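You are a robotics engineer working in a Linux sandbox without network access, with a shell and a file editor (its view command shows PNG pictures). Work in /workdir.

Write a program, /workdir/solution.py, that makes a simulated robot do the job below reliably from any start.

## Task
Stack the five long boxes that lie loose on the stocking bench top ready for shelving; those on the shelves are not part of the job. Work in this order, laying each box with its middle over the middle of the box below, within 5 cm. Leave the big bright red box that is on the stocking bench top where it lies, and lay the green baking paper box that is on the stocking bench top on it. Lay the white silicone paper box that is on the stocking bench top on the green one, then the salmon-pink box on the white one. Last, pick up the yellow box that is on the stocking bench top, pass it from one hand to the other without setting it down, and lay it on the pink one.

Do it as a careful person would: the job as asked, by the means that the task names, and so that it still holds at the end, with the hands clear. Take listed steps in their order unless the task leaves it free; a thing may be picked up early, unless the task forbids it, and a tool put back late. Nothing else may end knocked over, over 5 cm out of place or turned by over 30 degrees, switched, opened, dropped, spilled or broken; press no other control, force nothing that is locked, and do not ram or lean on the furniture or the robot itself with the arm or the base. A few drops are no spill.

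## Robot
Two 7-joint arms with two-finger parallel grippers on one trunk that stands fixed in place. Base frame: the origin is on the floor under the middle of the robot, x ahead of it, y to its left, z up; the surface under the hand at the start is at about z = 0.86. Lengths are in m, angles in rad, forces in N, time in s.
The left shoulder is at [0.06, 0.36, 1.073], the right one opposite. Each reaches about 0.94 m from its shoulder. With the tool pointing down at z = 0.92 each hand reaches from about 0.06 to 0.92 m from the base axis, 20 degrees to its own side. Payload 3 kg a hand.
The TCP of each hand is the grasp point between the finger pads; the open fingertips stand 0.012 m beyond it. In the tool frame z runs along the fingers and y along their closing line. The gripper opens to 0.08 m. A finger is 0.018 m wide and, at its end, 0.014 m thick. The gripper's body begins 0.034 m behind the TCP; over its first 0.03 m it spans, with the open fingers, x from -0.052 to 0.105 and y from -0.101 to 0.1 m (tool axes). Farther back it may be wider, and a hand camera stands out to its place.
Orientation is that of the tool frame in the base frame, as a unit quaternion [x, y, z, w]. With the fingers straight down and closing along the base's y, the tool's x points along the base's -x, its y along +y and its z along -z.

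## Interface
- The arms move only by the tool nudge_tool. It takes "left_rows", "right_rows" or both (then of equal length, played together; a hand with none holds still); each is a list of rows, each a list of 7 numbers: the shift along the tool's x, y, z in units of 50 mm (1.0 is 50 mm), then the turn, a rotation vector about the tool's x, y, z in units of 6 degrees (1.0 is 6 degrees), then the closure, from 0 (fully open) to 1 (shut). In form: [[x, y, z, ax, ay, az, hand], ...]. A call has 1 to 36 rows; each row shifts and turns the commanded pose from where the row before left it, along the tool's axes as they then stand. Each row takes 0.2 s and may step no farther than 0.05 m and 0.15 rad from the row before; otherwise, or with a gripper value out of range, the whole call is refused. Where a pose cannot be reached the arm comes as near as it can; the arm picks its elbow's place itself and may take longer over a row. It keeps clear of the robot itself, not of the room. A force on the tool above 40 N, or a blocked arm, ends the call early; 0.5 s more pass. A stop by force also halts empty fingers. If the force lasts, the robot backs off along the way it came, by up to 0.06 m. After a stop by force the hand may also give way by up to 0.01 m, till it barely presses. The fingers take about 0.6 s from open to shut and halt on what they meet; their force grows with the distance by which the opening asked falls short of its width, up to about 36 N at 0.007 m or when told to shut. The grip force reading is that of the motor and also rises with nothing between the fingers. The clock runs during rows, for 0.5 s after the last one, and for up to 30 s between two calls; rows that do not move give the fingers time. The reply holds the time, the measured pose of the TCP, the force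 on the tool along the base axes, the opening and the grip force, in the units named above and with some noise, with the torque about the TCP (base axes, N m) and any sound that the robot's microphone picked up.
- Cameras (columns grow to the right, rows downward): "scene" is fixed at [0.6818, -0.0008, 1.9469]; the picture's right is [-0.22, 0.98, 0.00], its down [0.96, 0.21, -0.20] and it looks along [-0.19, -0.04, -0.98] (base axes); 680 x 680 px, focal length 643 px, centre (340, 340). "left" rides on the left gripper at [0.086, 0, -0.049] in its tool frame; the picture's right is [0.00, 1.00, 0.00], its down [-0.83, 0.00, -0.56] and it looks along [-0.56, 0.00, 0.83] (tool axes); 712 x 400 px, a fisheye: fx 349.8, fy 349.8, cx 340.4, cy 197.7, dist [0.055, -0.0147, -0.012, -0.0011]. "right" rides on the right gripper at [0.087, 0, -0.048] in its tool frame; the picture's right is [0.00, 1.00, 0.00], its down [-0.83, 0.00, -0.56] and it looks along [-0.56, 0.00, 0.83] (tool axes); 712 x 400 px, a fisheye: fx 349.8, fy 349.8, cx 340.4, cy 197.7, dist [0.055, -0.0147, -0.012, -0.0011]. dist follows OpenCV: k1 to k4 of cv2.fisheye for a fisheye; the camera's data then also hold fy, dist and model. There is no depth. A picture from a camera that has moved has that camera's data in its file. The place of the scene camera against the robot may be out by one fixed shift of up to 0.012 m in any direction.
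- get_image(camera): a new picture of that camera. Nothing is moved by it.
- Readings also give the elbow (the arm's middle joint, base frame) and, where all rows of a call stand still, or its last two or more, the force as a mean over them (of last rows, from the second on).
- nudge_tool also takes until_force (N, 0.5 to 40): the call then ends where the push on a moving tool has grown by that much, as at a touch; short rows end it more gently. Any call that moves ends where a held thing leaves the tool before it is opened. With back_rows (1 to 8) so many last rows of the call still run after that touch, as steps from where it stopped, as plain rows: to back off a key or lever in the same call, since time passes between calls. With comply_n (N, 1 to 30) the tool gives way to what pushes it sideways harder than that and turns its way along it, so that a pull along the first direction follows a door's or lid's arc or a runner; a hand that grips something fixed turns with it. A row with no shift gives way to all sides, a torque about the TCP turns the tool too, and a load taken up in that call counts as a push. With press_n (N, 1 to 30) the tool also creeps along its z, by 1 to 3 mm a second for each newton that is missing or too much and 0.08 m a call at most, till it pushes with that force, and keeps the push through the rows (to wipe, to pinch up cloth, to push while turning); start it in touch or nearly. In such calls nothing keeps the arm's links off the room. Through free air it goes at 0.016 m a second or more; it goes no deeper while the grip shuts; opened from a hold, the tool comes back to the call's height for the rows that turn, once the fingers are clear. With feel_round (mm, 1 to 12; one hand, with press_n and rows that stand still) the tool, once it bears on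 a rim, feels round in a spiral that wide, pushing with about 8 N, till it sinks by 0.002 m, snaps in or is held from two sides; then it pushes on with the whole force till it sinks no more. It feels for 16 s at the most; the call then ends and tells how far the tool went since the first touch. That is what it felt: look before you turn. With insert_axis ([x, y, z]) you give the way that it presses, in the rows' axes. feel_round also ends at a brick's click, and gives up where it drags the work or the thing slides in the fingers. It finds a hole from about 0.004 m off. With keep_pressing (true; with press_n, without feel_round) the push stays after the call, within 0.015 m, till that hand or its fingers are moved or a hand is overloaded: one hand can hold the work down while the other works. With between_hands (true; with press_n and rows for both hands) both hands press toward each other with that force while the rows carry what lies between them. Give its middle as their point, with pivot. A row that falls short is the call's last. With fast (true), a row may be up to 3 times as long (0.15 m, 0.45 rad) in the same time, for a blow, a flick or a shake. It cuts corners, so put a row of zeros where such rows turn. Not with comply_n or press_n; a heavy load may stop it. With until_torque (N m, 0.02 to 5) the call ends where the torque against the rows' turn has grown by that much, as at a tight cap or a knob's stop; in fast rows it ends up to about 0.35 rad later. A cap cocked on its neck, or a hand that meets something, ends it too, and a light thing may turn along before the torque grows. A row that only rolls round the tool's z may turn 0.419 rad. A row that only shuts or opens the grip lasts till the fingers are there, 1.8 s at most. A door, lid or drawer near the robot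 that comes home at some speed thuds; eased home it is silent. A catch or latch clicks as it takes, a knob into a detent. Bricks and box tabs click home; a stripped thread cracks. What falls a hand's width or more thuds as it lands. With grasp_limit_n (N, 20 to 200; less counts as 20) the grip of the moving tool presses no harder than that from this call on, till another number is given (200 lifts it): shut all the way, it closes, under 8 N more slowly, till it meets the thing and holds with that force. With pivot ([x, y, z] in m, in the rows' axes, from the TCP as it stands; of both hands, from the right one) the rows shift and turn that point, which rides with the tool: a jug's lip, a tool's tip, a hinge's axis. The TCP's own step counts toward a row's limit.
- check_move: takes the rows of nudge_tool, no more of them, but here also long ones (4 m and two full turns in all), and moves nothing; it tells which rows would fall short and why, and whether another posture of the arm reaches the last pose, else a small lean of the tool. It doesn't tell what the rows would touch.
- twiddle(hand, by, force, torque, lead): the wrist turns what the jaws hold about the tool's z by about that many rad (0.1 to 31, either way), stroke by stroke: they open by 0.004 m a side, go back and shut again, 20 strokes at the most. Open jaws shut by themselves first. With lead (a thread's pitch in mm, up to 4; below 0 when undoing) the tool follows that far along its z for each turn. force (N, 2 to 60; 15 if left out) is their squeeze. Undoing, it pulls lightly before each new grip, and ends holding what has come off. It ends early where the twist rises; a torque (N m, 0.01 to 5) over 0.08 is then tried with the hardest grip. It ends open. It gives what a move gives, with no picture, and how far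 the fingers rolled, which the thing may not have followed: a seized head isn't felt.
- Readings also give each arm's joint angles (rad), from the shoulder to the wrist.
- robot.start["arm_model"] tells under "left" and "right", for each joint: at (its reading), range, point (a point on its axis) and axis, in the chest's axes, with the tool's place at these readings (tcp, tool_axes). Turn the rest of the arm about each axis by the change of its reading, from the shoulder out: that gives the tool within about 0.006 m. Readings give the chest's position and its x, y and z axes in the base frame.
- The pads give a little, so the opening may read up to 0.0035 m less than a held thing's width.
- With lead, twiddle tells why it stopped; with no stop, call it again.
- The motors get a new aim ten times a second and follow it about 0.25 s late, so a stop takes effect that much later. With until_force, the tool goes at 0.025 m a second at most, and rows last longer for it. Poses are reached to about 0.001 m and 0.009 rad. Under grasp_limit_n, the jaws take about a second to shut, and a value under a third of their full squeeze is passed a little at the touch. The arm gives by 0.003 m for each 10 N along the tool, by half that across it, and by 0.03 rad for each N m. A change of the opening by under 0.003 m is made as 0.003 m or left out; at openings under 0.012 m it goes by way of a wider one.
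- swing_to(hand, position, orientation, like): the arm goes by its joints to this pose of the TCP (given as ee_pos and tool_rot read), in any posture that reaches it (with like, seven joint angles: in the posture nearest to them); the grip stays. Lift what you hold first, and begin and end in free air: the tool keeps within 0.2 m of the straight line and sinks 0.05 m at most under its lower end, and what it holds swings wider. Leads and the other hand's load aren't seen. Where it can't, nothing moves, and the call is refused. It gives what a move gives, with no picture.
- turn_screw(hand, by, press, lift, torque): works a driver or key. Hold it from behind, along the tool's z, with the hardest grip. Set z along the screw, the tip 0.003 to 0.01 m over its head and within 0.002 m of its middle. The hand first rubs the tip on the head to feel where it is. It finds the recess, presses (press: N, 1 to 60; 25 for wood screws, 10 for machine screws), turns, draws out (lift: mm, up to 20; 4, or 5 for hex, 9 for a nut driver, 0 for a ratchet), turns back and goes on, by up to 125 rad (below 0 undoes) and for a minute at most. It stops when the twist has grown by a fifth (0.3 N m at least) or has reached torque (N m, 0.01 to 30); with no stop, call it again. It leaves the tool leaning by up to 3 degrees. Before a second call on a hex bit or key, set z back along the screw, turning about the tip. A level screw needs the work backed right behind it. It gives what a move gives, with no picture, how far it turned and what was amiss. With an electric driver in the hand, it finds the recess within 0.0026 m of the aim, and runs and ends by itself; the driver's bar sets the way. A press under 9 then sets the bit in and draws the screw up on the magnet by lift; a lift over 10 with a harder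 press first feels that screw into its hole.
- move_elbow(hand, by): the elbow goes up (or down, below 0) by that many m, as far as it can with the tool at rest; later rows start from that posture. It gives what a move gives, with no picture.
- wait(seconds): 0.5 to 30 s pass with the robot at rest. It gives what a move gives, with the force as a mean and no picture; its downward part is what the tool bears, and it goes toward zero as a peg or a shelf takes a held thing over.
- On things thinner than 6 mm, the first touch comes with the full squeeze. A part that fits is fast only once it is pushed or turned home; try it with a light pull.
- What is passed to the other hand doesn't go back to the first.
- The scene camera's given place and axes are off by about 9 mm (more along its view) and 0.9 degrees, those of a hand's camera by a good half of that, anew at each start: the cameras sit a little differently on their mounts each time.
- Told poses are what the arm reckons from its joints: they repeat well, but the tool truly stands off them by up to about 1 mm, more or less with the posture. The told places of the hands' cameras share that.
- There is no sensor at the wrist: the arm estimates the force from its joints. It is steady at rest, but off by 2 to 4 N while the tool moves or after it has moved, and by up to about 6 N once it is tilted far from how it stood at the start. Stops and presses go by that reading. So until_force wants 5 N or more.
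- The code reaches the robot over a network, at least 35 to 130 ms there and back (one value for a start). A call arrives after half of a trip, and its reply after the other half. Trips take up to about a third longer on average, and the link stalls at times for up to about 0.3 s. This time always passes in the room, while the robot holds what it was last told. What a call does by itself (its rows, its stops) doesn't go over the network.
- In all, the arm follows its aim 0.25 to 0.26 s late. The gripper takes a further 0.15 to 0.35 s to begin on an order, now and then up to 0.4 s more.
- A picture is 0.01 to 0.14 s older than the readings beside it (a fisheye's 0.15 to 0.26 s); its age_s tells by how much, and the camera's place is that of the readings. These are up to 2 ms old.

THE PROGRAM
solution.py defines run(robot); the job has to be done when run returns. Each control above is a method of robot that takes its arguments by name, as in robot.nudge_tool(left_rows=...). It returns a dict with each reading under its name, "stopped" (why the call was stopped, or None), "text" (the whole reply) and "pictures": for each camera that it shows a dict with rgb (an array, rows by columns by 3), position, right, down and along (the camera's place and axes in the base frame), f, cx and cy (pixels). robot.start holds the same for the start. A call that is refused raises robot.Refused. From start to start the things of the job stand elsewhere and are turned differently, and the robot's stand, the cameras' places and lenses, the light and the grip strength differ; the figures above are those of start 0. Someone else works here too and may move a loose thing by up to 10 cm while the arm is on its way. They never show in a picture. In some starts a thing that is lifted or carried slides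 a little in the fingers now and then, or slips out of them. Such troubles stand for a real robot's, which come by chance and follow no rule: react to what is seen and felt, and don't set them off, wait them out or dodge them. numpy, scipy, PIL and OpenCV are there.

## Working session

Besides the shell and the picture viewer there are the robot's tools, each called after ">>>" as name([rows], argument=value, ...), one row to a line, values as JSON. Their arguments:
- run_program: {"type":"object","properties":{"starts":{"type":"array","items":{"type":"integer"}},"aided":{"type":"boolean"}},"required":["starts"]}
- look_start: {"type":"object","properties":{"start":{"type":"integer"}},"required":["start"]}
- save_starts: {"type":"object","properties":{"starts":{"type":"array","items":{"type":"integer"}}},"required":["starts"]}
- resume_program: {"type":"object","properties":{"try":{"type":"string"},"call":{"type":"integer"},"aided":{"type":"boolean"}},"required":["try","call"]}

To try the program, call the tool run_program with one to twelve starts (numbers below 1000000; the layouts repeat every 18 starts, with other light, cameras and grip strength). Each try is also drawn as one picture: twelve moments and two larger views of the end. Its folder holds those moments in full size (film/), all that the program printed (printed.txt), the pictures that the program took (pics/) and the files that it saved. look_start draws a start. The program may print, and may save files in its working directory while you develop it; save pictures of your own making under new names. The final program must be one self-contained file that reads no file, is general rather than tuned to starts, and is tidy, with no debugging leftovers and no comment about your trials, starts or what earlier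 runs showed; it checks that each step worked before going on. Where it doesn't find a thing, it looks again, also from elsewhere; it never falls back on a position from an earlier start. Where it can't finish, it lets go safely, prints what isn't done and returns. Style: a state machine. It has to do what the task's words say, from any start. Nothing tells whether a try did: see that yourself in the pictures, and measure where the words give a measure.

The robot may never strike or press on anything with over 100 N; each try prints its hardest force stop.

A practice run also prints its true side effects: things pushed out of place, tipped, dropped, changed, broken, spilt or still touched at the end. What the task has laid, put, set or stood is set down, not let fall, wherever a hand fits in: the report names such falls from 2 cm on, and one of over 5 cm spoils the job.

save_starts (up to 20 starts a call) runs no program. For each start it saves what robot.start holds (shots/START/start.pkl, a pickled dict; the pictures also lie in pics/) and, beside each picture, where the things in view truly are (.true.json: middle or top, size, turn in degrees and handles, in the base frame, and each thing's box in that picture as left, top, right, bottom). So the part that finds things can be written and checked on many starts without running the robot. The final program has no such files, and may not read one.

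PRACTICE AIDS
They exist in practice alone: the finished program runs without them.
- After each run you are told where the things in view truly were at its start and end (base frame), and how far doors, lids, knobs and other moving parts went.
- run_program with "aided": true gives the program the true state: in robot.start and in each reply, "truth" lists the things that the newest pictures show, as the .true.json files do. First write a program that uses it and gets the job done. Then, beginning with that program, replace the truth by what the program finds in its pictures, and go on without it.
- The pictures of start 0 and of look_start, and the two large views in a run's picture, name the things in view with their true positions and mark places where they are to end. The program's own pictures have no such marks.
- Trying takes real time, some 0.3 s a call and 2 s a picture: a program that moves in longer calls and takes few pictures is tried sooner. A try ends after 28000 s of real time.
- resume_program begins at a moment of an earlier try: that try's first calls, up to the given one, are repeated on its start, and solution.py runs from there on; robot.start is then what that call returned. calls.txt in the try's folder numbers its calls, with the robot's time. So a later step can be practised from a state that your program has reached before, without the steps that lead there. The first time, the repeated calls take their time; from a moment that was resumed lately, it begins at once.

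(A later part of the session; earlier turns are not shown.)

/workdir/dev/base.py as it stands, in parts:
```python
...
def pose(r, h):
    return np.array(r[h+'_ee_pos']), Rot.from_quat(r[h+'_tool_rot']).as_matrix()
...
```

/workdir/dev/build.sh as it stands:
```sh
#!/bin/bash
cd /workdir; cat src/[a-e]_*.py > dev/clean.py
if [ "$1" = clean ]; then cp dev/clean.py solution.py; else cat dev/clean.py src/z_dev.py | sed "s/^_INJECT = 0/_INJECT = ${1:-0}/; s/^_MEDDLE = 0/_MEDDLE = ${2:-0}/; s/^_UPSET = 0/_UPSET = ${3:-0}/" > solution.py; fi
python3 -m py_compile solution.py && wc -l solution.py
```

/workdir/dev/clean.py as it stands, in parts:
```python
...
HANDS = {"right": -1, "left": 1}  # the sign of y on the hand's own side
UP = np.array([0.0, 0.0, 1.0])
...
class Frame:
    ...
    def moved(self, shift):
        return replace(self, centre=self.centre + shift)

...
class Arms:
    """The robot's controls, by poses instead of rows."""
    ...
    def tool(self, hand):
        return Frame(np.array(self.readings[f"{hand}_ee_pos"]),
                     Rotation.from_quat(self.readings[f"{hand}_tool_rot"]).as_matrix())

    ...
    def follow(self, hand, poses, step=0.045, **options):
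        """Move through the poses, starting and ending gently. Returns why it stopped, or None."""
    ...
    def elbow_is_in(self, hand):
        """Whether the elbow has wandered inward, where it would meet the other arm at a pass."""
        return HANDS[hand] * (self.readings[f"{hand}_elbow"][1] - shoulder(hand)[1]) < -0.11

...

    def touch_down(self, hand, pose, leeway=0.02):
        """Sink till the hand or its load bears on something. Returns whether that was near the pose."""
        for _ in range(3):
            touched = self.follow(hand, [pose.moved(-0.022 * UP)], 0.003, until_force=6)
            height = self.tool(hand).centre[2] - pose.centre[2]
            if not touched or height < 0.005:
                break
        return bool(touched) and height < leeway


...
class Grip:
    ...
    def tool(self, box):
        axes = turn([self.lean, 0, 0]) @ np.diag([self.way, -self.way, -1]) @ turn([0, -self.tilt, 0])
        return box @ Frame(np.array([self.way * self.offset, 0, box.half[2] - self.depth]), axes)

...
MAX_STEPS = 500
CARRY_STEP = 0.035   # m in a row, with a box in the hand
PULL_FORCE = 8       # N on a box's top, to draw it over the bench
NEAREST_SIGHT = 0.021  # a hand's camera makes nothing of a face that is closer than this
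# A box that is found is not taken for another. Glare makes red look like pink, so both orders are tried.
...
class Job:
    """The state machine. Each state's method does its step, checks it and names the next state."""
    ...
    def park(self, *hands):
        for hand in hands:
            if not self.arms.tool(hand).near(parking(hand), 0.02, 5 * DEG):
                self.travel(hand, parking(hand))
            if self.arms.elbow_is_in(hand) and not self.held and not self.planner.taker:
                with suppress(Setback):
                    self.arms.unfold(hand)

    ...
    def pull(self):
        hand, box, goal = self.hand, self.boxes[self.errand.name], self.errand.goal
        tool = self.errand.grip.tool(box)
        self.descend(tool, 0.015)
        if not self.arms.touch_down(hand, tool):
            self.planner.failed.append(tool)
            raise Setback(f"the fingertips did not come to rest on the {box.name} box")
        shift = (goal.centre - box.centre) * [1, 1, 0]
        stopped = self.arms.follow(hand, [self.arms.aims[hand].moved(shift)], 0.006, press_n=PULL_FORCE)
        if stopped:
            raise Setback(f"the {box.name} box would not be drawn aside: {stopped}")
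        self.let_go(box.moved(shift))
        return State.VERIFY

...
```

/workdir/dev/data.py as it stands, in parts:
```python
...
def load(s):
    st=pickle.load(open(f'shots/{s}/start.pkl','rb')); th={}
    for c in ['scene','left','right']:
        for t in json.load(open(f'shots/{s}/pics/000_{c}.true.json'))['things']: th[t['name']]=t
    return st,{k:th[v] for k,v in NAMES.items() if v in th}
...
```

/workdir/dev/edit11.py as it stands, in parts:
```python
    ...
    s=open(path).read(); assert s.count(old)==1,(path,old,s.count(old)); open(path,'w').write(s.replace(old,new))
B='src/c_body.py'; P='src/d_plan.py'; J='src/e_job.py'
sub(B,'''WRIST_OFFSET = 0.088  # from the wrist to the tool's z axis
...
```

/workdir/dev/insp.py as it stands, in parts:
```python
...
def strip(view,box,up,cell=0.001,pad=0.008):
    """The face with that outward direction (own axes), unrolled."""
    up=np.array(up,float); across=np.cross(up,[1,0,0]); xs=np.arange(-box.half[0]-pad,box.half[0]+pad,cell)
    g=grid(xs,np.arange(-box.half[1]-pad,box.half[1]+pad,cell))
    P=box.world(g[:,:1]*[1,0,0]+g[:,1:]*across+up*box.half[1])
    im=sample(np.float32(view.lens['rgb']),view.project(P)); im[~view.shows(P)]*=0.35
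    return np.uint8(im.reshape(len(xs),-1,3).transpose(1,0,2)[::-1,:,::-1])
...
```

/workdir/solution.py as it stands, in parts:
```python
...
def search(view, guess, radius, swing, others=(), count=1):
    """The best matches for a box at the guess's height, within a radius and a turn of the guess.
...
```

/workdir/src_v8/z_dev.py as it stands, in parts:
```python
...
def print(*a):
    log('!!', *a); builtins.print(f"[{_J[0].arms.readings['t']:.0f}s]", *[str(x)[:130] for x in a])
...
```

```bash
cd /workdir && dev/build.sh clean; grep -H -E "UNFOLD|meddling" runs/091_*/log.txt | cut -c1-200; echo; grep -v "as much as was asked" runs/091_start303/log.txt | cut -c1-215 | sed -n '1,200p' | grep -v -E "^(sight|verify|recover)"
```

```text
1961 solution.py
runs/091_start1429/log.txt:   MOVED by meddling before grasp: white by [0.098 0.004] 0 deg, call 27
runs/091_start303/log.txt:   MOVED by meddling before grasp: red by [ 0.003 -0.1  ] 12 deg, call 28
runs/091_start421/log.txt:   MOVED by meddling before sight: white by [0.071 0.006] 0 deg, call 25
runs/091_start720005/log.txt:   MOVED by meddling before sight: white by [ 0.004 -0.072] -0 deg, call 46

survey    t7 call5 cpu14.4 g(0.491,-0.324,0.889,86,0.0)e[1,-0,0,-0.2,t0] y(0.452,0.156,0.885,81,0.0)e[3,-0,0,0.2,t0] p(0.706,0.132,0.887,-90,0.0)e[-2,1,-1,-0.1,t0] r(0.659,-0.382,0.891,-86,0.0)e[-1,1,0,-0.4,t0] w(0.
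plan      t7 call5 cpu0.8 white right aside c3.8 grip[1.0, 0.0, 0.015, 0.08, 0.0, -5.0] goal [0.56  0.08  0.885] -90 meet None
   MOVED red call 15 t 40.5 [0.658, -0.383, 0.891] -86.0 -> [0.658, -0.383, 0.921] -86.0 tilt 0 L [0.3698, 0.5802, 1.2001] R [0.6583, -0.3828, 0.9292]
   MOVED red call 18 t 43.3 [0.658, -0.383, 0.921] -86.0 -> [0.662, -0.483, 0.931] -75.0 tilt 0 L [0.3699, 0.58, 1.2001] R [0.6616, -0.483, 0.9394]
   MOVED red call 20 t 45.9 [0.662, -0.483, 0.931] -75.0 -> [0.662, -0.483, 0.903] -74.0 tilt 0 L [0.3699, 0.58, 1.2001] R [0.6615, -0.4826, 0.9114]
   MOVED red call 21 t 48.1 [0.662, -0.483, 0.903] -74.0 -> [0.662, -0.483, 0.891] -74.0 tilt 0 L [0.3699, 0.58, 1.2001] R [0.6619, -0.4829, 0.8992]
   MOVED by meddling before grasp: red by [ 0.003 -0.1  ] 12 deg, call 28
grasp     t72 call35 cpu0.7 held w(0.748,-0.220,0.915,-87,4.7)e[-1,-1,-0,-0.2,t0] F17.9 q[0.162, 0.672, 0.047, 1.445, -0.017, 1.105, -1.412]
lay       t85 call41 cpu0.4 w(0.560,0.080,0.885,-90,0.0)e[-1,-1,0,-0.0,t0]
plan      t87 call43 cpu0.1 green right stack c1.4 grip[-1.0, 0.0, 0.015, 0.08, 0.0, 0.0] goal [ 0.663 -0.484  0.951] 106 meet None
grasp     t100 call52 cpu0.3 held g(0.491,-0.325,0.919,86,0.3)e[0,0,-0,-0.4,t0] F19.8 q[0.211, -0.12, -0.131, 2.608, -0.037, 0.649, -1.382]
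aim       t104 call55 cpu0.6 held g(0.508,-0.528,0.994,106,0.7)e[-0,0,-0,-0.2,t0] F19.4 q[0.038, -0.148, -0.391, 2.396, -0.08, 0.871, -2.147]
   stop call 56 injected in row 6 of 11 at [0.651, -0.4873, 1.0112] F [-2.2, 0.5, -0.2]
   FELL green {'centre': [0.592, -0.504, 0.889], 'yaw': 108.0, 'tilt': 90}
!! Setback in lay: the right hand did not get there: injected in row 6 of 11
survey    t114 call60 cpu2.3 r(0.665,-0.483,0.891,-74,0.0)e[-0,-0,0,0.1,t0] g(0.592,-0.504,0.889,-73,0.0)e[0,0,0,-0.6,t90] y(0.451,0.156,0.885,81,0.0)e[3,0,0,0.3,t0] p(0.706,0.132,0.887,-90,0.0)e[-2,1,-1,-0.1,t0] w(
plan      t114 call60 cpu1.7 green right pull c2.0 press-1,0,0 by [-0.1   0.02  0.  ]
   MOVED green call 65 t 131.3 [0.592, -0.504, 0.889] 108.0 -> [0.499, -0.485, 0.889] 107.0 tilt 90 L [0.3697, 0.5803, 1.2001] R [0.5046, -0.4794, 0.9297]
pull      t134 call67 cpu0.0 g(0.495,-0.482,0.889,-72,0.0)e[-3,-2,0,0.7,t90]
plan      t136 call69 cpu0.0 green right stack c0.2 grip[1.0, 0.0, 0.023, 0.08, 0.0, 0.0] goal [ 0.665 -0.483  0.951] -74 meet None
inspect   t143 call73 cpu0.6 green FELL? tilt 90 -> roll [ 0.42 -0.48] by right [(1, 0.19), (0, 0.04)]
grasp     t156 call82 cpu0.3 held g(0.499,-0.485,0.919,-72,0.1)e[0,0,0,-0.4,t90] F18.6 q[0.112, -0.044, -0.389, 2.532, -0.024, 0.649, -2.136]
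roll      t174 call91 cpu0.2 g(0.480,-0.480,0.889,-90,0.0)e[1,4,0,-0.0,t0]
plan      t176 call93 cpu0.0 green right stack c0.2 grip[1.0, 0.0, 0.023, 0.08, 0.0, 0.0] goal [ 0.665 -0.483  0.951] -74 meet None
inspect   t186 call99 cpu0.3 green FELL? tilt 0 -> stack [(1, 0.0), (0, -0.01), (-1, -0.01), (0, -0.01)]
grasp     t200 call108 cpu0.3 held g(0.477,-0.488,0.919,-90,0.5)e[9,0,1,-0.3,t0] F19.6 q[0.077, -0.091, -0.36, 2.601, -0.059, 0.635, -1.801]
aim       t203 call111 cpu0.6 held g(0.512,-0.528,0.991,-74,0.3)e[9,-0,1,-0.2,t1] F19.6 q[0.061, -0.122, -0.4, 2.407, -0.056, 0.85, -2.147]
lay       t215 call118 cpu0.4 g(0.665,-0.483,0.951,-74,0.0)e[9,-2,0,0.1,t0]
plan      t216 call120 cpu0.0 white right stack c1.0 grip[1.0, 0.0, 0.019, 0.08, 0.0, 0.0] goal [ 0.665 -0.474  1.005] -74 meet None
grasp     t230 call129 cpu0.4 held w(0.562,0.080,0.915,-90,1.0)e[-2,0,0,-0.3,t0] F19.7 q[0.654, 0.52, 0.073, 1.73, -0.038, 0.892, -0.824]
aim       t237 call132 cpu1.1 held w(0.539,-0.510,1.045,-74,1.0)e[-1,-0,0,0.3,t1] F20.1 q[0.07, -0.117, -0.37, 2.238, -0.024, 1.03, -2.138]
lay       t249 call139 cpu0.4 w(0.665,-0.474,1.005,-74,0.0)e[-1,0,0,0.4,t0]
plan      t251 call141 cpu0.0 pink right stack c2.6 grip[1.0, 0.03, 0.023, 0.08, 0.0, 0.0] goal [ 0.666 -0.474  1.058] -74 meet None
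grasp     t265 call150 cpu0.3 held p(0.706,0.132,0.915,-90,0.4)e[-2,1,-2,-0.2,t0] F19.5 q[0.648, 1.03, -0.059, 0.85, 0.049, 1.267, -0.967]
aim       t274 call153 cpu1.3 held p(0.511,-0.518,1.098,-74,0.2)e[-2,-0,-2,0.1,t0] F19.7 q[0.276, -0.213, -0.63, 2.178, -0.14, 1.138, -2.136]
   stop call 154 injected in row 7 of 14 at [0.6326, -0.519, 1.1268] F [-1.0, 0.9, 0.9]
   FELL pink {'centre': [0.585, -0.498, 0.887], 'yaw': -74.0, 'tilt': 0}
!! Setback in lay: the right hand did not get there: injected in row 7 of 14
survey    t284 call158 cpu1.7 r(0.665,-0.483,0.891,-74,0.0)e[-0,-0,0,0.1,t0] g(0.665,-0.474,0.951,-74,0.0)e[-0,-0,0,0.4,t0] w(0.666,-0.474,1.005,-74,0.0)e[-1,1,0,0.4,t0] y(0.451,0.156,0.885,81,0.0)e[3,0,0,0.3,t0] p(
plan      t284 call158 cpu2.6 pink right pull c2.4 press-1,0,21 by [-0.08 -0.02  0.  ]
   stop call 162 stopped in row 8 (right hand): the force on the tool passed its limit at 40 N (the reading at [0.5903, -0.4978, 0.9296] F [0.2, 0.5, 3.0]
   MOVED pink call 163 t 300.8 [0.586, -0.498, 0.887] -74.0 -> [0.515, -0.52, 0.887] -73.0 tilt 0 L [0.3697, 0.5803, 1.2001] R [0.5157, -0.5191, 0.9288]
pull      t305 call166 cpu0.0 p(0.508,-0.520,0.887,-74,0.0)e[-1,-6,0,-1.0,t0]
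plan      t307 call168 cpu0.0 pink right stack c0.2 grip[1.0, 0.0, 0.023, 0.08, 0.0, 0.0] goal [ 0.666 -0.474  1.058] -74 meet None
inspect   t315 call172 cpu0.1 pink FELL? tilt 0 -> stack [(-1, -0.0), (0, 0.0)]
grasp     t329 call181 cpu0.3 held p(0.515,-0.520,0.917,-73,0.5)e[1,-0,-1,-0.0,t0] F19.6 q[0.024, 0.047, -0.358, 2.449, 0.016, 0.649, -2.213]
aim       t332 call184 cpu0.8 held p(0.513,-0.519,1.098,-73,0.5)e[1,-0,-0,-0.0,t0] F19.2 q[0.017, -0.241, -0.328, 2.241, -0.093, 1.133, -2.129]
lay       t344 call191 cpu0.4 p(0.666,-0.474,1.058,-74,0.0)e[2,-1,1,-0.6,t0]
plan      t346 call193 cpu0.1 yellow left stack c3.4 grip[1.0, 0.047, 0.018, 0.08, 14.0, 0.0] goal [ 0.666 -0.472  1.11 ] 107 meet [0.5  0.   0.96]
!! Setback in grasp: the yellow box sat badly in the fingers
survey    t376 call212 cpu0.7 r(0.665,-0.483,0.891,-74,0.0)e[-0,-0,0,0.1,t0] g(0.665,-0.474,0.951,-74,0.0)e[-0,-0,1,0.4,t0] w(0.666,-0.474,1.005,-74,0.0)e[-1,1,1,0.4,t0] p(0.666,-0.472,1.058,-73,0.0)e[-0,0,1,-0.2,t0
plan      t376 call212 cpu0.1 yellow left stack c3.4 grip[1.0, 0.047, 0.018, 0.08, 14.0, 0.0] goal [ 0.666 -0.472  1.11 ] 107 meet [0.5  0.   0.96]
!! Setback in grasp: the yellow box sat badly in the fingers
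survey    t405 call230 cpu0.7 r(0.665,-0.483,0.891,-74,0.0)e[-0,-0,0,0.1,t0] g(0.665,-0.474,0.951,-74,0.0)e[-0,-0,1,0.4,t0] w(0.666,-0.474,1.005,-74,0.0)e[-1,1,1,0.4,t0] p(0.666,-0.472,1.058,-73,0.0)e[-0,0,1,-0.2,t0
plan      t405 call230 cpu0.1 yellow left stack c3.4 grip[1.0, 0.047, 0.018, 0.08, 14.0, 0.0] goal [ 0.666 -0.472  1.11 ] 107 meet [0.5  0.   0.96]
grasp     t419 call239 cpu0.3 held y(0.457,0.154,0.914,82,0.1)e[2,0,-0,0.6,t0] F20.2 q[0.639, -0.086, -0.309, 2.621, 0.389, 0.593, -1.71]
pass_over t447 call254 cpu0.3 held y(0.500,-0.003,0.950,90,1.1)e[-2,-0,-4,0.2,t0] F19.6 q[-0.276, 0.145, 0.873, 2.313, 0.157, 0.609, -1.114]
   stop call 255 stopped in row 16 (right hand): the held thing left the tool; the commanded pose is now th at [0.458, -0.4235, 0.9396] F [-1.9, -0.4, 3.5]
!! Setback in aim: the right hand did not get there: stopped in row 16 (right hand): the held thing left the tool; the commanded pose is now the measured one
survey    t457 call259 cpu0.8 r(0.665,-0.483,0.891,-74,0.0)e[-0,-0,0,0.1,t0] g(0.665,-0.474,0.951,-74,0.0)e[-0,-0,1,0.4,t0] w(0.666,-0.474,1.005,-74,0.0)e[-1,1,1,0.4,t0] p(0.666,-0.472,1.058,-73,0.0)e[-0,0,1,-0.2,t0
plan      t457 call259 cpu0.0 yellow right stack c0.5 grip[1.0, 0.0, 0.023, 0.08, 0.0, 0.0] goal [ 0.666 -0.472  1.11 ] -73 meet None
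inspect   t472 call265 cpu0.2 yellow FELL? tilt 0 -> stack [(1, 0.01), (0, -0.0), (-1, -0.05), (0, -0.01)]
grasp     t485 call274 cpu0.3 held y(0.448,-0.297,0.915,-81,0.3)e[2,0,1,-0.6,t0] F20.1 q[-0.632, -0.262, 0.855, 2.728, 0.339, 0.616, -1.81]
aim       t491 call277 cpu0.7 held y(0.513,-0.517,1.150,-73,0.4)e[2,-0,-0,-0.0,t0] F19.7 q[-0.846, -0.288, 0.463, 2.138, 0.136, 1.267, -2.307]
   stop call 278 injected in row 8 of 13 at [0.6556, -0.4706, 1.1519] F [-0.4, 0.2, 3.3]
   FELL yellow {'centre': [0.513, -0.515, 1.15], 'yaw': -73.0, 'tilt': 0}
!! Setback in lay: the right hand did not get there: injected in row 8 of 13
survey    t499 call282 cpu1.2 r(0.665,-0.483,0.891,-74,0.0)e[-0,-0,0,0.1,t0] g(0.665,-0.474,0.951,-74,0.0)e[-0,-0,1,0.4,t0] w(0.666,-0.474,1.005,-74,0.0)e[-1,1,1,0.4,t0] p(0.660,-0.444,1.058,-72,0.0)e[-29,3,1,0.7,t0
plan      t499 call282 cpu0.0 pink right stack c0.2 grip[1.0, 0.0, 0.023, 0.08, 0.0, 0.0] goal [ 0.666 -0.474  1.058] -74 meet None
plan      t504 call284 cpu0.0 yellow right stack c1.2 grip[1.0, 0.0, 0.023, 0.08, 0.0, 0.0] goal [ 0.667 -0.472  1.11 ] -74 meet None
inspect   t510 call288 cpu0.7 yellow FELL? tilt 0 -> roll [ 0.43 -0.27] by right [(-1, 0.01), (0, 0.27)]
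!! Setback in grasp: the yellow box sat badly in the fingers
survey    t542 call306 cpu0.9 r(0.665,-0.483,0.891,-74,0.0)e[-0,-0,0,0.1,t0] g(0.665,-0.474,0.951,-74,0.0)e[-1,-1,1,0.4,t0] w(0.666,-0.474,1.005,-74,0.0)e[-0,-1,1,0.4,t0] p(0.667,-0.472,1.058,-74,0.0)e[0,0,1,0.3,t0]
plan      t542 call306 cpu0.0 yellow right stack c1.5 grip[1.0, 0.0, 0.023, 0.08, 0.0, 0.0] goal [ 0.667 -0.472  1.11 ] -74 meet None
inspect   t550 call310 cpu0.7 yellow FELL? tilt 180 -> roll [ 0.43 -0.27] by right [(-1, 0.02), (0, 0.29)]
grasp     t564 call319 cpu0.3 held y(0.520,-0.511,0.915,113,0.4)e[1,0,-1,-0.3,t180] F19.8 q[-1.236, 0.087, 0.913, 2.442, -0.119, 0.651, 0.944]
roll      t590 call329 cpu0.7 y(0.480,-0.260,0.885,-75,0.0)e[1,5,0,0.0,t90]
plan      t592 call331 cpu0.0 yellow right stack c0.5 grip[1.0, 0.0, 0.023, 0.08, 0.0, 0.0] goal [ 0.667 -0.472  1.11 ] -74 meet None
inspect   t598 call335 cpu0.5 yellow FELL? tilt 90 -> roll [ 0.43 -0.27] by right [(1, 0.23), (0, -0.02)]
!! Setback in grasp: the yellow box sat badly in the fingers
survey    t625 call353 cpu0.7 r(0.665,-0.483,0.891,-74,0.0)e[-0,-0,0,0.1,t0] g(0.665,-0.474,0.951,-74,0.0)e[-1,-1,1,0.4,t0] w(0.666,-0.474,1.005,-74,0.0)e[-0,-1,1,0.4,t0] p(0.667,-0.472,1.058,-74,0.0)e[0,0,1,0.3,t0]
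plan      t625 call353 cpu0.0 yellow right stack c0.5 grip[1.0, 0.0, 0.023, 0.08, 0.0, 0.0] goal [ 0.667 -0.472  1.11 ] -74 meet None
inspect   t634 call357 cpu0.5 yellow FELL? tilt 90 -> roll [ 0.43 -0.27] by right [(1, 0.22), (0, -0.03)]
grasp     t648 call366 cpu0.4 held y(0.479,-0.263,0.915,-75,0.1)e[4,-0,0,0.4,t90] F19.7 q[-0.333, -0.108, 0.586, 2.618, 0.106, 0.616, -1.679]
roll      t666 call375 cpu0.2 y(0.480,-0.260,0.885,-75,0.0)e[4,3,0,0.0,t0]
plan      t668 call377 cpu0.0 yellow right stack c0.5 grip[1.0, 0.0, 0.023, 0.08, 0.0, 0.0] goal [ 0.667 -0.472  1.11 ] -74 meet None
inspect   t680 call383 cpu0.2 yellow FELL? tilt 0 -> stack [(1, -0.04), (0, -0.0), (-1, 0.02), (0, -0.01)]
grasp     t693 call392 cpu0.4 held y(0.476,-0.256,0.916,-75,0.5)e[-0,-1,-0,0.1,t0] F19.9 q[-0.34, -0.101, 0.599, 2.627, 0.11, 0.597, -1.67]
   stop call 393 stopped in row 12 (right hand): the held thing left the tool; the commanded pose is now th at [0.5088, -0.4861, 1.0913] F [-0.5, 0.6, 2.3]
!! Setback in aim: the right hand did not get there: stopped in row 12 (right hand): the held thing left the tool; the commanded pose is now the measured one
survey    t703 call397 cpu0.9 r(0.665,-0.483,0.891,-74,0.0)e[-0,-0,0,0.1,t0] g(0.665,-0.474,0.951,-74,0.0)e[-1,-1,1,0.4,t0] w(0.666,-0.474,1.005,-74,0.0)e[-0,-1,1,0.4,t0] p(0.667,-0.472,1.058,-74,0.0)e[0,0,1,0.3,t0]
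plan      t703 call397 cpu2.5 yellow right pull c1.1 press-1,0,0 by [-0.04 -0.01  0.  ]
   MOVED yellow call 402 t 717.2 [0.529, -0.433, 0.885] 101.0 -> [0.492, -0.44, 0.885] 101.0 tilt 0 L [0.3687, 0.582, 1.1981] R [0.4994, -0.4379, 0.9218]
pull      t720 call404 cpu0.0 y(0.489,-0.440,0.885,-79,0.0)e[-1,-2,0,0.1,t0]
plan      t722 call406 cpu0.0 yellow right stack c0.5 grip[1.0, 0.0, 0.023, 0.08, 0.0, 0.0] goal [ 0.667 -0.472  1.11 ] -74 meet None
inspect   t734 call412 cpu0.2 yellow FELL? tilt 0 -> stack [(1, -0.05), (0, -0.0), (-1, 0.0), (0, 0.01)]
!! Setback in grasp: the yellow box sat badly in the fingers
survey    t762 call430 cpu0.7 r(0.665,-0.483,0.891,-74,0.0)e[-0,-0,0,0.1,t0] g(0.665,-0.474,0.951,-74,0.0)e[-1,-1,1,0.4,t0] w(0.666,-0.474,1.005,-74,0.0)e[-0,-1,1,0.4,t0] p(0.667,-0.472,1.058,-74,0.0)e[0,0,1,0.3,t0]
plan      t762 call430 cpu0.0 yellow right stack c0.5 grip[1.0, 0.0, 0.023, 0.08, 0.0, 0.0] goal [ 0.667 -0.472  1.11 ] -74 meet None
grasp     t775 call439 cpu0.4 held y(0.493,-0.440,0.915,-79,0.2)e[-0,-0,0,0.3,t0] F19.8 q[-0.375, -0.054, 0.197, 2.588, 0.005, 0.606, -1.951]
aim       t780 call442 cpu0.7 held y(0.514,-0.516,1.150,-73,0.3)e[0,-0,0,0.5,t0] F19.7 q[-0.435, -0.255, 0.096, 2.14, 0.016, 1.251, -2.204]
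lay       t792 call449 cpu0.4 y(0.667,-0.472,1.110,-74,0.0)e[0,0,1,-0.7,t0]
plan      t793 call451 cpu0.0 y(0.668,-0.473,1.110,-73,0.0)e[1,1,1,-0.4,t0]
survey    t796 call453 cpu0.3 r(0.665,-0.483,0.891,-74,0.0)e[-0,-0,0,0.1,t0] g(0.665,-0.474,0.951,-74,0.0)e[-1,-1,1,0.4,t0] w(0.666,-0.474,1.005,-74,0.0)e[-0,-1,1,0.4,t0] p(0.667,-0.472,1.058,-74,0.0)e[0,0,1,0.3,t0]
plan      t796 call453 cpu0.0 y(0.668,-0.473,1.110,-73,0.0)e[1,1,1,-0.4,t0]
!! The five boxes are stacked.
```

```bash
cd /workdir && python3 - <<'E'
import pickle,numpy as np
c=pickle.load(open('runs/091_start303/calls.pkl','rb'))
for i in (161,162,163):
    k,kw,r=c[i]; print(i,k,{a:(len(b) if 'rows' in a else b) for a,b in kw.items()},r['t'],r['right_ee_pos'],r['right_contact_force'],r['right_ft_torque'],'|',r['stopped'])
print(np.round(np.array(c[162][1]['right_rows'])[:,:3]*50,1).tolist())
print([l for l in c[162][2]['text'].split('\n') if not l.startswith(('left_','right_','chest'))])
def yel(r):
    for t in r.get('truth') or []:
        if t['name']=='cling film box': return t['centre'],t['yaw'],t['tilt']
for a,b,h in ((196,210,'left'),(214,228,'left'),(290,304,'right'),(337,351,'right'),(414,428,'right')):
    print('--')
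    for i in range(a,b):
        k,kw,r=c[i]
        print(i,k[:5],kw.get('camera',''),r.get(h+'_ee_pos'),r.get(h+'_gripper_width'),yel(r))
E
```

```text
161 nudge_tool {'right_rows': 12, 'grasp_limit_n': 20} 294.6 [0.5898, -0.497, 0.9436] [-0.5, 0.6, 1.7] [-0.2, -0.09, -0.22] | None
162 nudge_tool {'right_rows': 16, 'grasp_limit_n': 20, 'until_force': 6} 296.8 [0.5903, -0.4978, 0.9296] [0.2, 0.5, 3.0] [-0.16, 0.09, -0.16] | stopped in row 8 (right hand): the force on the tool passed its limit at 40 N (the readings are from after the stop); the commanded pose is now the measured one
163 nudge_tool {'right_rows': 17, 'grasp_limit_n': 20, 'press_n': 8} 300.8 [0.5157, -0.5191, 0.9288] [3.7, 1.0, 11.5] [0.11, 0.01, -0.32] | None
[[0.3, 0.0, 0.9], [0.7, 0.0, 1.8], [1.0, 0.0, 2.7], [1.0, 0.0, 2.7], [1.0, 0.0, 2.7], [1.0, 0.0, 2.7], [1.0, 0.0, 2.7], [1.0, 0.0, 2.7], [1.0, 0.0, 2.7], [1.0, 0.0, 2.7], [1.0, 0.0, 2.7], [1.0, 0.0, 2.7], [1.0, 0.0, 2.7], [0.7, 0.0, 1.8], [0.3, 0.0, 0.9], [0.0, 0.0, 0.0]]
['t: 296.8', "right joints allow a turn about the tool's z of: [3.491, -2.618]", 'stops so far: 1, the hardest at 40 N', 'stopped in row 8 (right hand): the force on the tool passed its limit at 40 N (the readings are from after the stop); the commanded pose is now the measured one']
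--
196 get_i left None None ([0.451, 0.153, 0.885], -99.0, 0)
197 nudge  [0.4597, 0.1986, 0.9411] 0.08 ([0.451, 0.153, 0.885], -99.0, 0)
198 get_i left None None ([0.451, 0.153, 0.885], -99.0, 0)
199 nudge  [0.4604, 0.1987, 0.8929] 0.08 ([0.451, 0.153, 0.885], -99.0, 0)
200 nudge  [0.4603, 0.1987, 0.8929] 0.0491 ([0.453, 0.153, 0.885], -99.0, 0)
201 nudge  [0.4602, 0.1989, 0.9214] 0.0486 ([0.453, 0.153, 0.887], -98.0, 0)
202 get_i scene None None ([0.453, 0.153, 0.887], -98.0, 0)
203 get_i left None None ([0.453, 0.153, 0.887], -98.0, 0)
204 nudge  [0.4605, 0.199, 0.9192] 0.0486 ([0.454, 0.153, 0.885], -98.0, 0)
205 nudge  [0.4604, 0.1991, 0.9192] 0.0486 ([0.453, 0.153, 0.885], -98.0, 0)
206 nudge  [0.4603, 0.1991, 0.9191] 0.0486 ([0.453, 0.153, 0.885], -98.0, 0)
207 nudge  [0.4603, 0.1991, 0.9191] 0.0796 ([0.453, 0.153, 0.885], -98.0, 0)
208 nudge  [0.4601, 0.1985, 0.9693] 0.0796 ([0.453, 0.153, 0.885], -98.0, 0)
209 nudge  [0.4601, 0.1985, 0.9692] 0.0796 ([0.453, 0.153, 0.885], -98.0, 0)
--
214 get_i left None None ([0.453, 0.153, 0.885], -98.0, 0)
215 nudge  [0.4612, 0.1979, 0.9399] 0.0796 ([0.453, 0.153, 0.885], -98.0, 0)
216 get_i left None None ([0.453, 0.153, 0.885], -98.0, 0)
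217 nudge  [0.4615, 0.1984, 0.8917] 0.0796 ([0.453, 0.153, 0.885], -98.0, 0)
218 nudge  [0.4612, 0.1986, 0.8916] 0.0489 ([0.454, 0.153, 0.885], -99.0, 0)
219 nudge  [0.4616, 0.1985, 0.9213] 0.0488 ([0.455, 0.153, 0.889], -98.0, 0)
220 get_i scene None None ([0.455, 0.153, 0.889], -98.0, 0)
221 get_i left None None ([0.455, 0.153, 0.889], -98.0, 0)
222 nudge  [0.4617, 0.1983, 0.9172] 0.0488 ([0.455, 0.153, 0.885], -98.0, 0)
223 nudge  [0.4617, 0.1984, 0.9171] 0.0488 ([0.455, 0.153, 0.885], -98.0, 0)
224 nudge  [0.4618, 0.1983, 0.917] 0.0488 ([0.455, 0.153, 0.885], -98.0, 0)
225 nudge  [0.4619, 0.1982, 0.917] 0.0798 ([0.455, 0.153, 0.885], -98.0, 0)
226 nudge  [0.4614, 0.1985, 0.9667] 0.0798 ([0.455, 0.153, 0.885], -98.0, 0)
227 nudge  [0.4614, 0.1985, 0.9667] 0.0798 ([0.455, 0.153, 0.885], -98.0, 0)
--
290 get_i right None None None
291 nudge  [0.5194, -0.5115, 0.9407] 0.08 None
292 get_i right None None None
293 nudge  [0.5188, -0.511, 0.8912] 0.08 None
294 nudge  [0.5186, -0.5112, 0.8913] 0.0489 ([0.519, -0.511, 0.885], -67.0, 180)
295 nudge  [0.5188, -0.5106, 0.9208] 0.0488 ([0.519, -0.511, 0.89], -67.0, 180)
296 get_i scene None None ([0.519, -0.511, 0.89], -67.0, 180)
297 get_i right None None ([0.519, -0.511, 0.89], -67.0, 180)
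298 nudge  [0.5189, -0.5109, 0.9158] 0.0488 ([0.519, -0.511, 0.885], -67.0, 180)
299 nudge  [0.5197, -0.511, 0.9158] 0.0488 ([0.52, -0.511, 0.885], -67.0, 180)
300 nudge  [0.5197, -0.511, 0.9158] 0.0488 ([0.52, -0.511, 0.885], -67.0, 180)
301 nudge  [0.5196, -0.5111, 0.9158] 0.0797 ([0.52, -0.511, 0.885], -67.0, 180)
302 nudge  [0.5194, -0.5106, 0.9652] 0.0797 ([0.52, -0.511, 0.885], -67.0, 180)
303 nudge  [0.5194, -0.5107, 0.9652] 0.0797 ([0.52, -0.511, 0.885], -67.0, 180)
--
337 get_i right None None ([0.475, -0.26, 0.885], 105.0, 90)
338 nudge  [0.4763, -0.2593, 0.9396] 0.08 ([0.475, -0.26, 0.885], 105.0, 90)
339 get_i right None None ([0.475, -0.26, 0.885], 105.0, 90)
340 nudge  [0.476, -0.2586, 0.8903] 0.08 ([0.475, -0.26, 0.885], 105.0, 90)
341 nudge  [0.4758, -0.2586, 0.8904] 0.0489 ([0.476, -0.259, 0.885], 105.0, 90)
342 nudge  [0.4757, -0.2593, 0.9208] 0.0488 ([0.476, -0.26, 0.891], 105.0, 90)
343 get_i scene None None ([0.476, -0.26, 0.891], 105.0, 90)
344 get_i right None None ([0.476, -0.26, 0.891], 105.0, 90)
345 nudge  [0.4754, -0.2595, 0.9147] 0.0488 ([0.476, -0.26, 0.885], 105.0, 90)
346 nudge  [0.4756, -0.2596, 0.9149] 0.0488 ([0.476, -0.26, 0.885], 105.0, 90)
347 nudge  [0.4756, -0.2595, 0.9147] 0.0488 ([0.476, -0.26, 0.885], 105.0, 90)
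348 nudge  [0.4757, -0.2595, 0.9147] 0.0798 ([0.476, -0.26, 0.885], 105.0, 90)
349 nudge  [0.4759, -0.259, 0.9648] 0.0798 ([0.476, -0.26, 0.885], 105.0, 90)
350 nudge  [0.4759, -0.2591, 0.9647] 0.0798 ([0.476, -0.26, 0.885], 105.0, 90)
--
414 get_i right None None ([0.491, -0.44, 0.885], 101.0, 0)
415 nudge  [0.4921, -0.4386, 0.9378] 0.08 ([0.491, -0.44, 0.885], 101.0, 0)
416 get_i right None None ([0.491, -0.44, 0.885], 101.0, 0)
417 nudge  [0.4919, -0.4388, 0.8851] 0.08 ([0.491, -0.44, 0.885], 101.0, 0)
418 nudge  [0.4919, -0.4388, 0.8852] 0.0489 ([0.492, -0.44, 0.885], 101.0, 0)
419 nudge  [0.4928, -0.4385, 0.9158] 0.0488 ([0.493, -0.44, 0.885], 101.0, 0)
420 get_i scene None None ([0.493, -0.44, 0.885], 101.0, 0)
421 get_i right None None ([0.493, -0.44, 0.885], 101.0, 0)
422 nudge  [0.4924, -0.4385, 0.9158] 0.0488 ([0.493, -0.44, 0.885], 101.0, 0)
423 nudge  [0.4924, -0.4385, 0.9158] 0.0488 ([0.493, -0.44, 0.885], 101.0, 0)
424 nudge  [0.4924, -0.4384, 0.9157] 0.0488 ([0.493, -0.44, 0.885], 101.0, 0)
425 nudge  [0.4924, -0.4384, 0.9157] 0.0798 ([0.493, -0.44, 0.885], 101.0, 0)
426 nudge  [0.4921, -0.4384, 0.9656] 0.0798 ([0.493, -0.44, 0.885], 101.0, 0)
427 nudge  [0.4922, -0.4385, 0.9656] 0.0798 ([0.493, -0.44, 0.885], 101.0, 0)
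```

View /workdir/runs/091_start303/film.png

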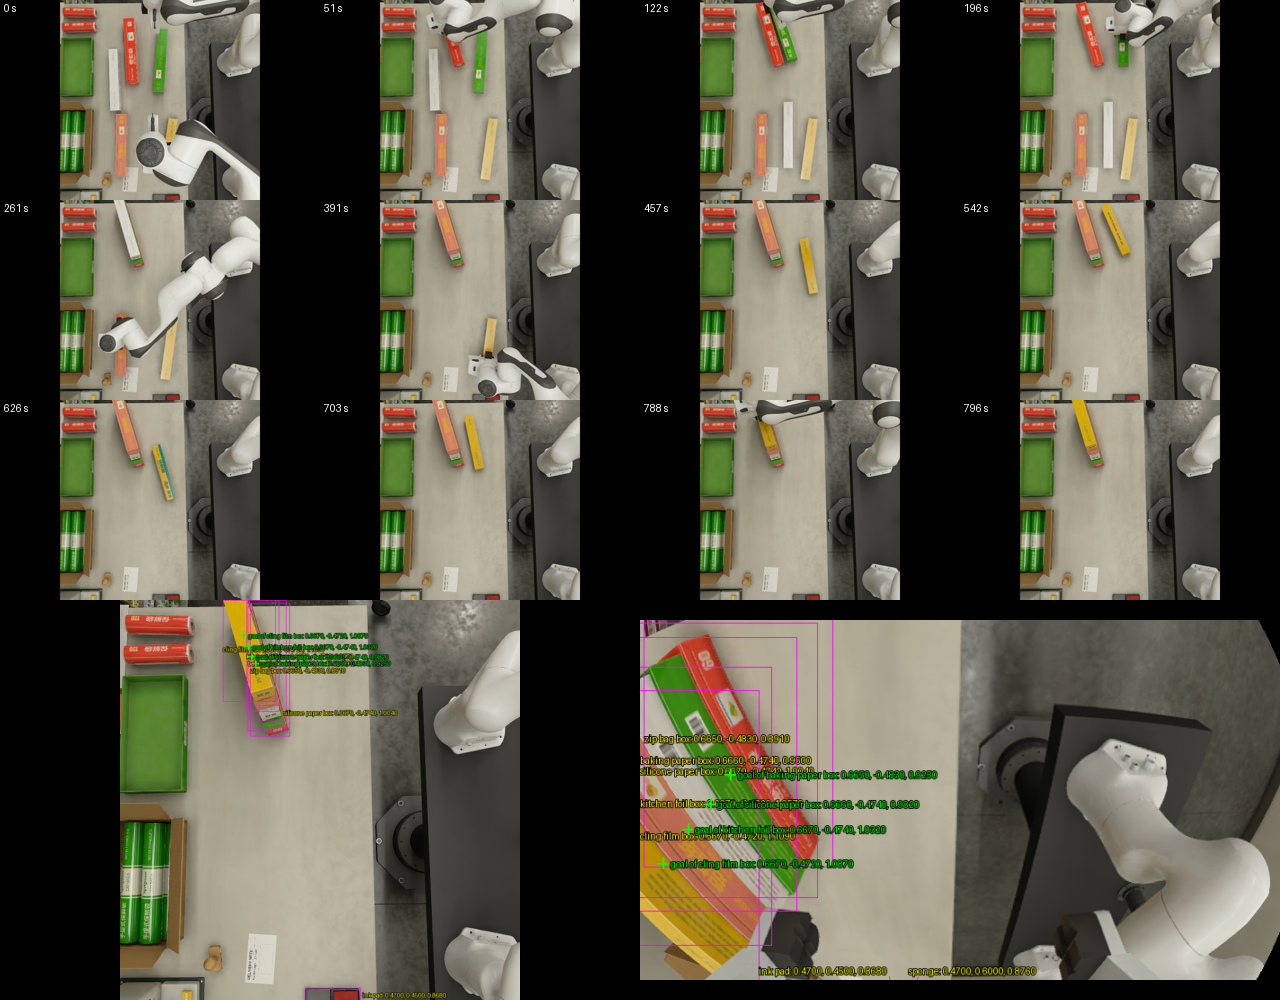

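```bash
cd /workdir && cat > dev/probe_touch.py <<'E'


def run(robot):
    arms = Arms(robot); hand='right'; home=arms.tool(hand); rng=np.random.default_rng(1)
    for step in (0.003,0.002,0.0012):
        out=[]
        for k in range(10):
            arms.follow(hand,[home.moved(rng.uniform(-0.003,0.003)*UP)],0.01)
            s=arms.follow(hand,[home.moved(-0.037*UP)],step,until_force=6)
            out.append(('LIMIT' if s and 'limit' in s else 'ok' if s else 'none')+f":{arms.tool(hand).centre[2]:.4f}/{arms.readings['right_contact_force'][2]}")
        print(step,' '.join(out))
    arms.follow(hand,[home],0.01)
E
cat dev/clean.py dev/probe_touch.py > solution.py; python3 -m py_compile solution.py; sed -n 160,163p runs/091_start303/calls.txt
```

```text
160 291.4 s get_image
161 294.6 s nudge_tool
162 296.8 s nudge_tool
163 300.8 s nudge_tool
```

>>> resume_program(try="091_start303", call=161, aided=true)

```text
start 303: the program ran to its end; ended at 432 s after 61 calls; force stops 3, the hardest at 40 N; side effects: box red was pushed out of place; foil spare was dropped, not set down; picture: runs/092_start303/film.png
truly, at the start (base frame, m): baking paper box middle [0.491, -0.325, 0.889], turned 86.0 degrees; zip bag box middle [0.658, -0.383, 0.891], turned -86.0 degrees; silicone paper box middle [0.749, -0.221, 0.885], turned 93.0 degrees; kitchen foil box middle [0.705, 0.13, 0.888], turned -90.0 degrees; cling film box middle [0.451, 0.153, 0.885], turned -99.0 degrees; front carton flap middle [0.844, 0.105, 1.007], turned to 128.0 degrees (shut 0.0, open 150.0); delivery note middle [0.66, 0.32, 0.86], turned -94.0 degrees
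truly, at the end (base frame, m): baking paper box middle [0.665, -0.474, 0.951], turned 106.0 degrees; zip bag box middle [0.665, -0.483, 0.891], turned -74.0 degrees; silicone paper box middle [0.665, -0.475, 1.005], turned 106.0 degrees; kitchen foil box middle [0.59, -0.497, 0.887], turned -75.0 degrees; cling film box middle [0.451, 0.153, 0.885], turned -99.0 degrees; sponge middle [0.47, 0.6, 0.876]; ink pad middle [0.47, 0.45, 0.868], turned -90.0 degrees; small bag roll middle [0.96, -0.535, 0.886], turned 1.0 degrees; small bag roll middle [0.96, -0.625, 0.886], turned -2.0 degrees; display tray middle [0.965, -0.3, 0.88], turned -89.0 degrees
truly, parts that move: front carton flap turns from 0 (shut) to 150 (open) degrees: 128 at the start, 128 to 128 on the way, 128 at the end; right carton flap turns from 0 (shut) to 150 (open) degrees: 112 at the start, 112 to 112 on the way, 112 at the end; clear key slides from 0 (shut) to 4 (open) mm: -0 at the start, -0 to -0 on the way, -0 at the end; left carton flap turns from 0 (shut) to 150 (open) degrees: 108 at the start, 108 to 108 on the way, 108 at the end
0.003 LIMIT:0.9293/2.7 ok:0.9294/0.6 ok:0.9297/1.0 ok:0.9299/5.7 ok:0.9297/1.5 ok:0.9297/1.1 ok:0.9293/1.6 LIMIT:0.9292/-0.3 ok:0.9300/1.3 ok:0.9298/2.7
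0.002 ok:0.9296/0.6 LIMIT:0.9293/3.3 ok:0.9298/1.9 ok:0.9297/0.5 ok:0.9294/1.8 ok:0.9292/3.4 ok:0.9292/2.2 ok:0.9295/3.5 ok:0.9296/3.9 ok:0.9295/2.1
0.0012 ok:0.9294/1.1 ok:0.9299/0.7 ok:0.9291/5.0 ok:0.9290/6.6 ok:0.9301/1.0 ok:0.9297/3.5 ok:0.9299/1.3 ok:0.9294/1.3 ok:0.9298/3.6 ok:0.9295/2.5
```

```bash
cd /workdir && python3 - <<'E'
def sub(f,a,b):
    s=open(f).read(); assert s.count(a)==1,(f,a,s.count(a)); open(f,'w').write(s.replace(a,b))
sub('src/c_body.py','def touch_down(self, hand, pose, leeway=0.02):','def touch_down(self, hand, pose, leeway=0.02, step=0.003):')
sub('src/c_body.py','[pose.moved(-0.022 * UP)], 0.003, until_force=6)','[pose.moved(-0.022 * UP)], step, until_force=6)')
sub('src/e_job.py','''        if not self.arms.touch_down(hand, tool):
            self.planner.failed.append(tool)''','''        if not self.arms.touch_down(hand, tool, step=FINGERTIP_STEP):
            self.planner.failed.append(tool)''')
sub('src/e_job.py','''PULL_FORCE = 8 ''','''FINGERTIP_STEP = 0.0012  # m in a row, as the bare fingertips come down on a box
PULL_FORCE = 8 ''')
sub('src/e_job.py','''CARRY_STEP = 0.035   # m''','''CARRY_STEP = 0.035       # m''')
sub('src/e_job.py','''PULL_FORCE = 8       # N''','''PULL_FORCE = 8           # N''')
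sub('src/e_job.py','''NEAREST_SIGHT = 0.021  # a''','''NEAREST_SIGHT = 0.021    # a''')
E
dev/build.sh clean
cat > dev/probe_elbow.py <<'E'


def run(robot):
    for c in ('scene', *HANDS):
        if c not in robot.start.setdefault('pictures', {}): robot.start['pictures'][c] = robot.get_image(camera=c)['pictures'][c]
    job = Job(robot); arms = job.arms
    def show(): print({h: (arms.elbow_is_in(h), arms.readings[h + '_elbow'], arms.readings[h + '_ee_pos']) for h in HANDS})
    show()
    robot.start['left_joint angles'] = [0.473, 0.241, 0.079, 1.688, -0.019, 1.213, 0.559]
    job.park('left'); show(); t = arms.readings['t']; job.park('left'); print('second park took', arms.readings['t'] - t)
E
cat dev/clean.py dev/probe_elbow.py > solution.py; python3 -m py_compile solution.py
```

```text
1962 solution.py
```

>>> resume_program(try="089_start421", call=266, aided=true)

```text
start 421: the program ran to its end; ended at 494 s after 5 calls; force stops 0; side effects: foil spare was dropped, not set down; box white was dropped, not set down; picture: runs/093_start421/film.png
truly, at the start (base frame, m): baking paper box middle [0.397, -0.354, 0.889], turned -89.0 degrees; zip bag box middle [0.543, -0.29, 0.891], turned -90.0 degrees; silicone paper box middle [0.645, -0.387, 0.885], turned 101.0 degrees; kitchen foil box middle [0.655, 0.08, 0.888], turned -90.0 degrees; cling film box middle [0.444, 0.012, 0.885], turned -178.0 degrees; front carton flap middle [0.794, 0.055, 1.007], turned to 128.0 degrees (shut 0.0, open 150.0); handle bag roll middle [0.879, 0.057, 0.935], turned -90.0 degrees; handle bag roll middle [0.852, 0.057, 0.89], turned -90.0 degrees; delivery note middle [0.61, 0.27, 0.86], turned -94.0 degrees; rubber stamp middle [0.73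, 0.265, 0.899], turned -82.0 degrees; right carton flap middle [0.905, -0.119, 1.01], turned to 112.0 degrees (shut 0.0, open 150.0); open carton middle [0.905, 0.055, 0.916], turned -90.0 degrees; handle bag roll middle [0.905, 0.055, 0.89], turned -90.0 degrees; handle bag roll middle [0.931, 0.055, 0.935], turned -90.0 degrees; left carton flap middle [0.905, 0.226, 1.011], turned to 108.0 degrees (shut 0.0, open 150.0); back carton flap middle [1.0, 0.055, 1.016], turned to 102.0 degrees (shut 0.0, open 150.0)
truly, at the end (base frame, m): baking paper box middle [0.524, -0.26, 0.951], turned -83.0 degrees; zip bag box middle [0.525, -0.26, 0.891], turned -82.0 degrees; silicone paper box middle [0.522, -0.25, 1.005], turned 97.0 degrees; kitchen foil box middle [0.582, 0.126, 0.887], turned -32.0 degrees; cling film box middle [0.444, 0.012, 0.885], turned -178.0 degrees; sponge middle [0.42, 0.55, 0.876]; ink pad middle [0.42, 0.4, 0.868], turned -90.0 degrees; kitchen scale middle [0.655, 0.605, 0.869], turned 0.0 degrees
truly, parts that move: front carton flap turns from 0 (shut) to 150 (open) degrees: 128 at the start, 128 to 128.1 on the way, 128.1 at the end; right carton flap turns from 0 (shut) to 150 (open) degrees: 112 at the start, 112 to 112 on the way, 112 at the end; left carton flap turns from 0 (shut) to 150 (open) degrees: 108 at the start, 108 to 108 on the way, 108 at the end; back carton flap turns from 0 (shut) to 150 (open) degrees: 102 at the start, 102 to 102 on the way, 102 at the end; clear key slides from 0 (shut) to 4 (open) mm: -0 at the start, -0 to -0 on the way, -0 at the end; top bench drawer slides from 0 (shut) to 400 (open) mm: 0 at the start, 0 to 0 on the way, 0 at the end; print key slides from 0 (shut) to 4 (open) mm: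 -0 at the start, -0 to -0 on the way, -0 at the end; station power switch turns from -12 (shut) to 12 (open) degrees: 12 at the start, 12 to 12 on the way, 12 at the end
{'right': (np.False_, [-0.0959, -0.51, 1.3169], [0.3697, -0.5804, 1.1988]), 'left': (np.True_, [0.07, 0.2071, 1.361], [0.3695, 0.5796, 1.2025])}
{'right': (np.False_, [-0.0959, -0.51, 1.3169], [0.3697, -0.5804, 1.1988]), 'left': (np.False_, [-0.0899, 0.5561, 1.287], [0.37, 0.5801, 1.2001])}
second park took 0.0
```

```bash
cd /workdir && dev/build.sh clean && rm -rf src_v8 && cp -r src src_v8 && cp solution.py dev/solution_v8.py && python3 - <<'E'
import ast,re
s=open('solution.py').read(); t=ast.parse(s)
print('long lines',[i+1 for i,l in enumerate(s.split('\n')) if len(l)>120])
names=[n.name for n in ast.walk(t) if isinstance(n,(ast.FunctionDef,ast.ClassDef))]
names+=[x.id for n in t.body if isinstance(n,ast.Assign) for tt in n.targets for x in ast.walk(tt) if isinstance(x,ast.Name)]
names+=[a.asname or a.name for n in t.body if isinstance(n,(ast.Import,ast.ImportFrom)) for a in n.names]
print('unused',[n for n in names if len(re.findall(r'\b'+n+r'\b',s))<2 and not n.startswith('__')])
print('suspect',[l.strip() for l in s.split('\n') if re.search(r'truth|\bopen\(|pickle|imread|imwrite|np\.load|debug|TODO|start \d|runs?/',l)])
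E
md5sum solution.py
```

```text
1962 solution.py
long lines []
unused []
suspect []
40daca86b0f0bb84a092189fc7565a6e  solution.py
```

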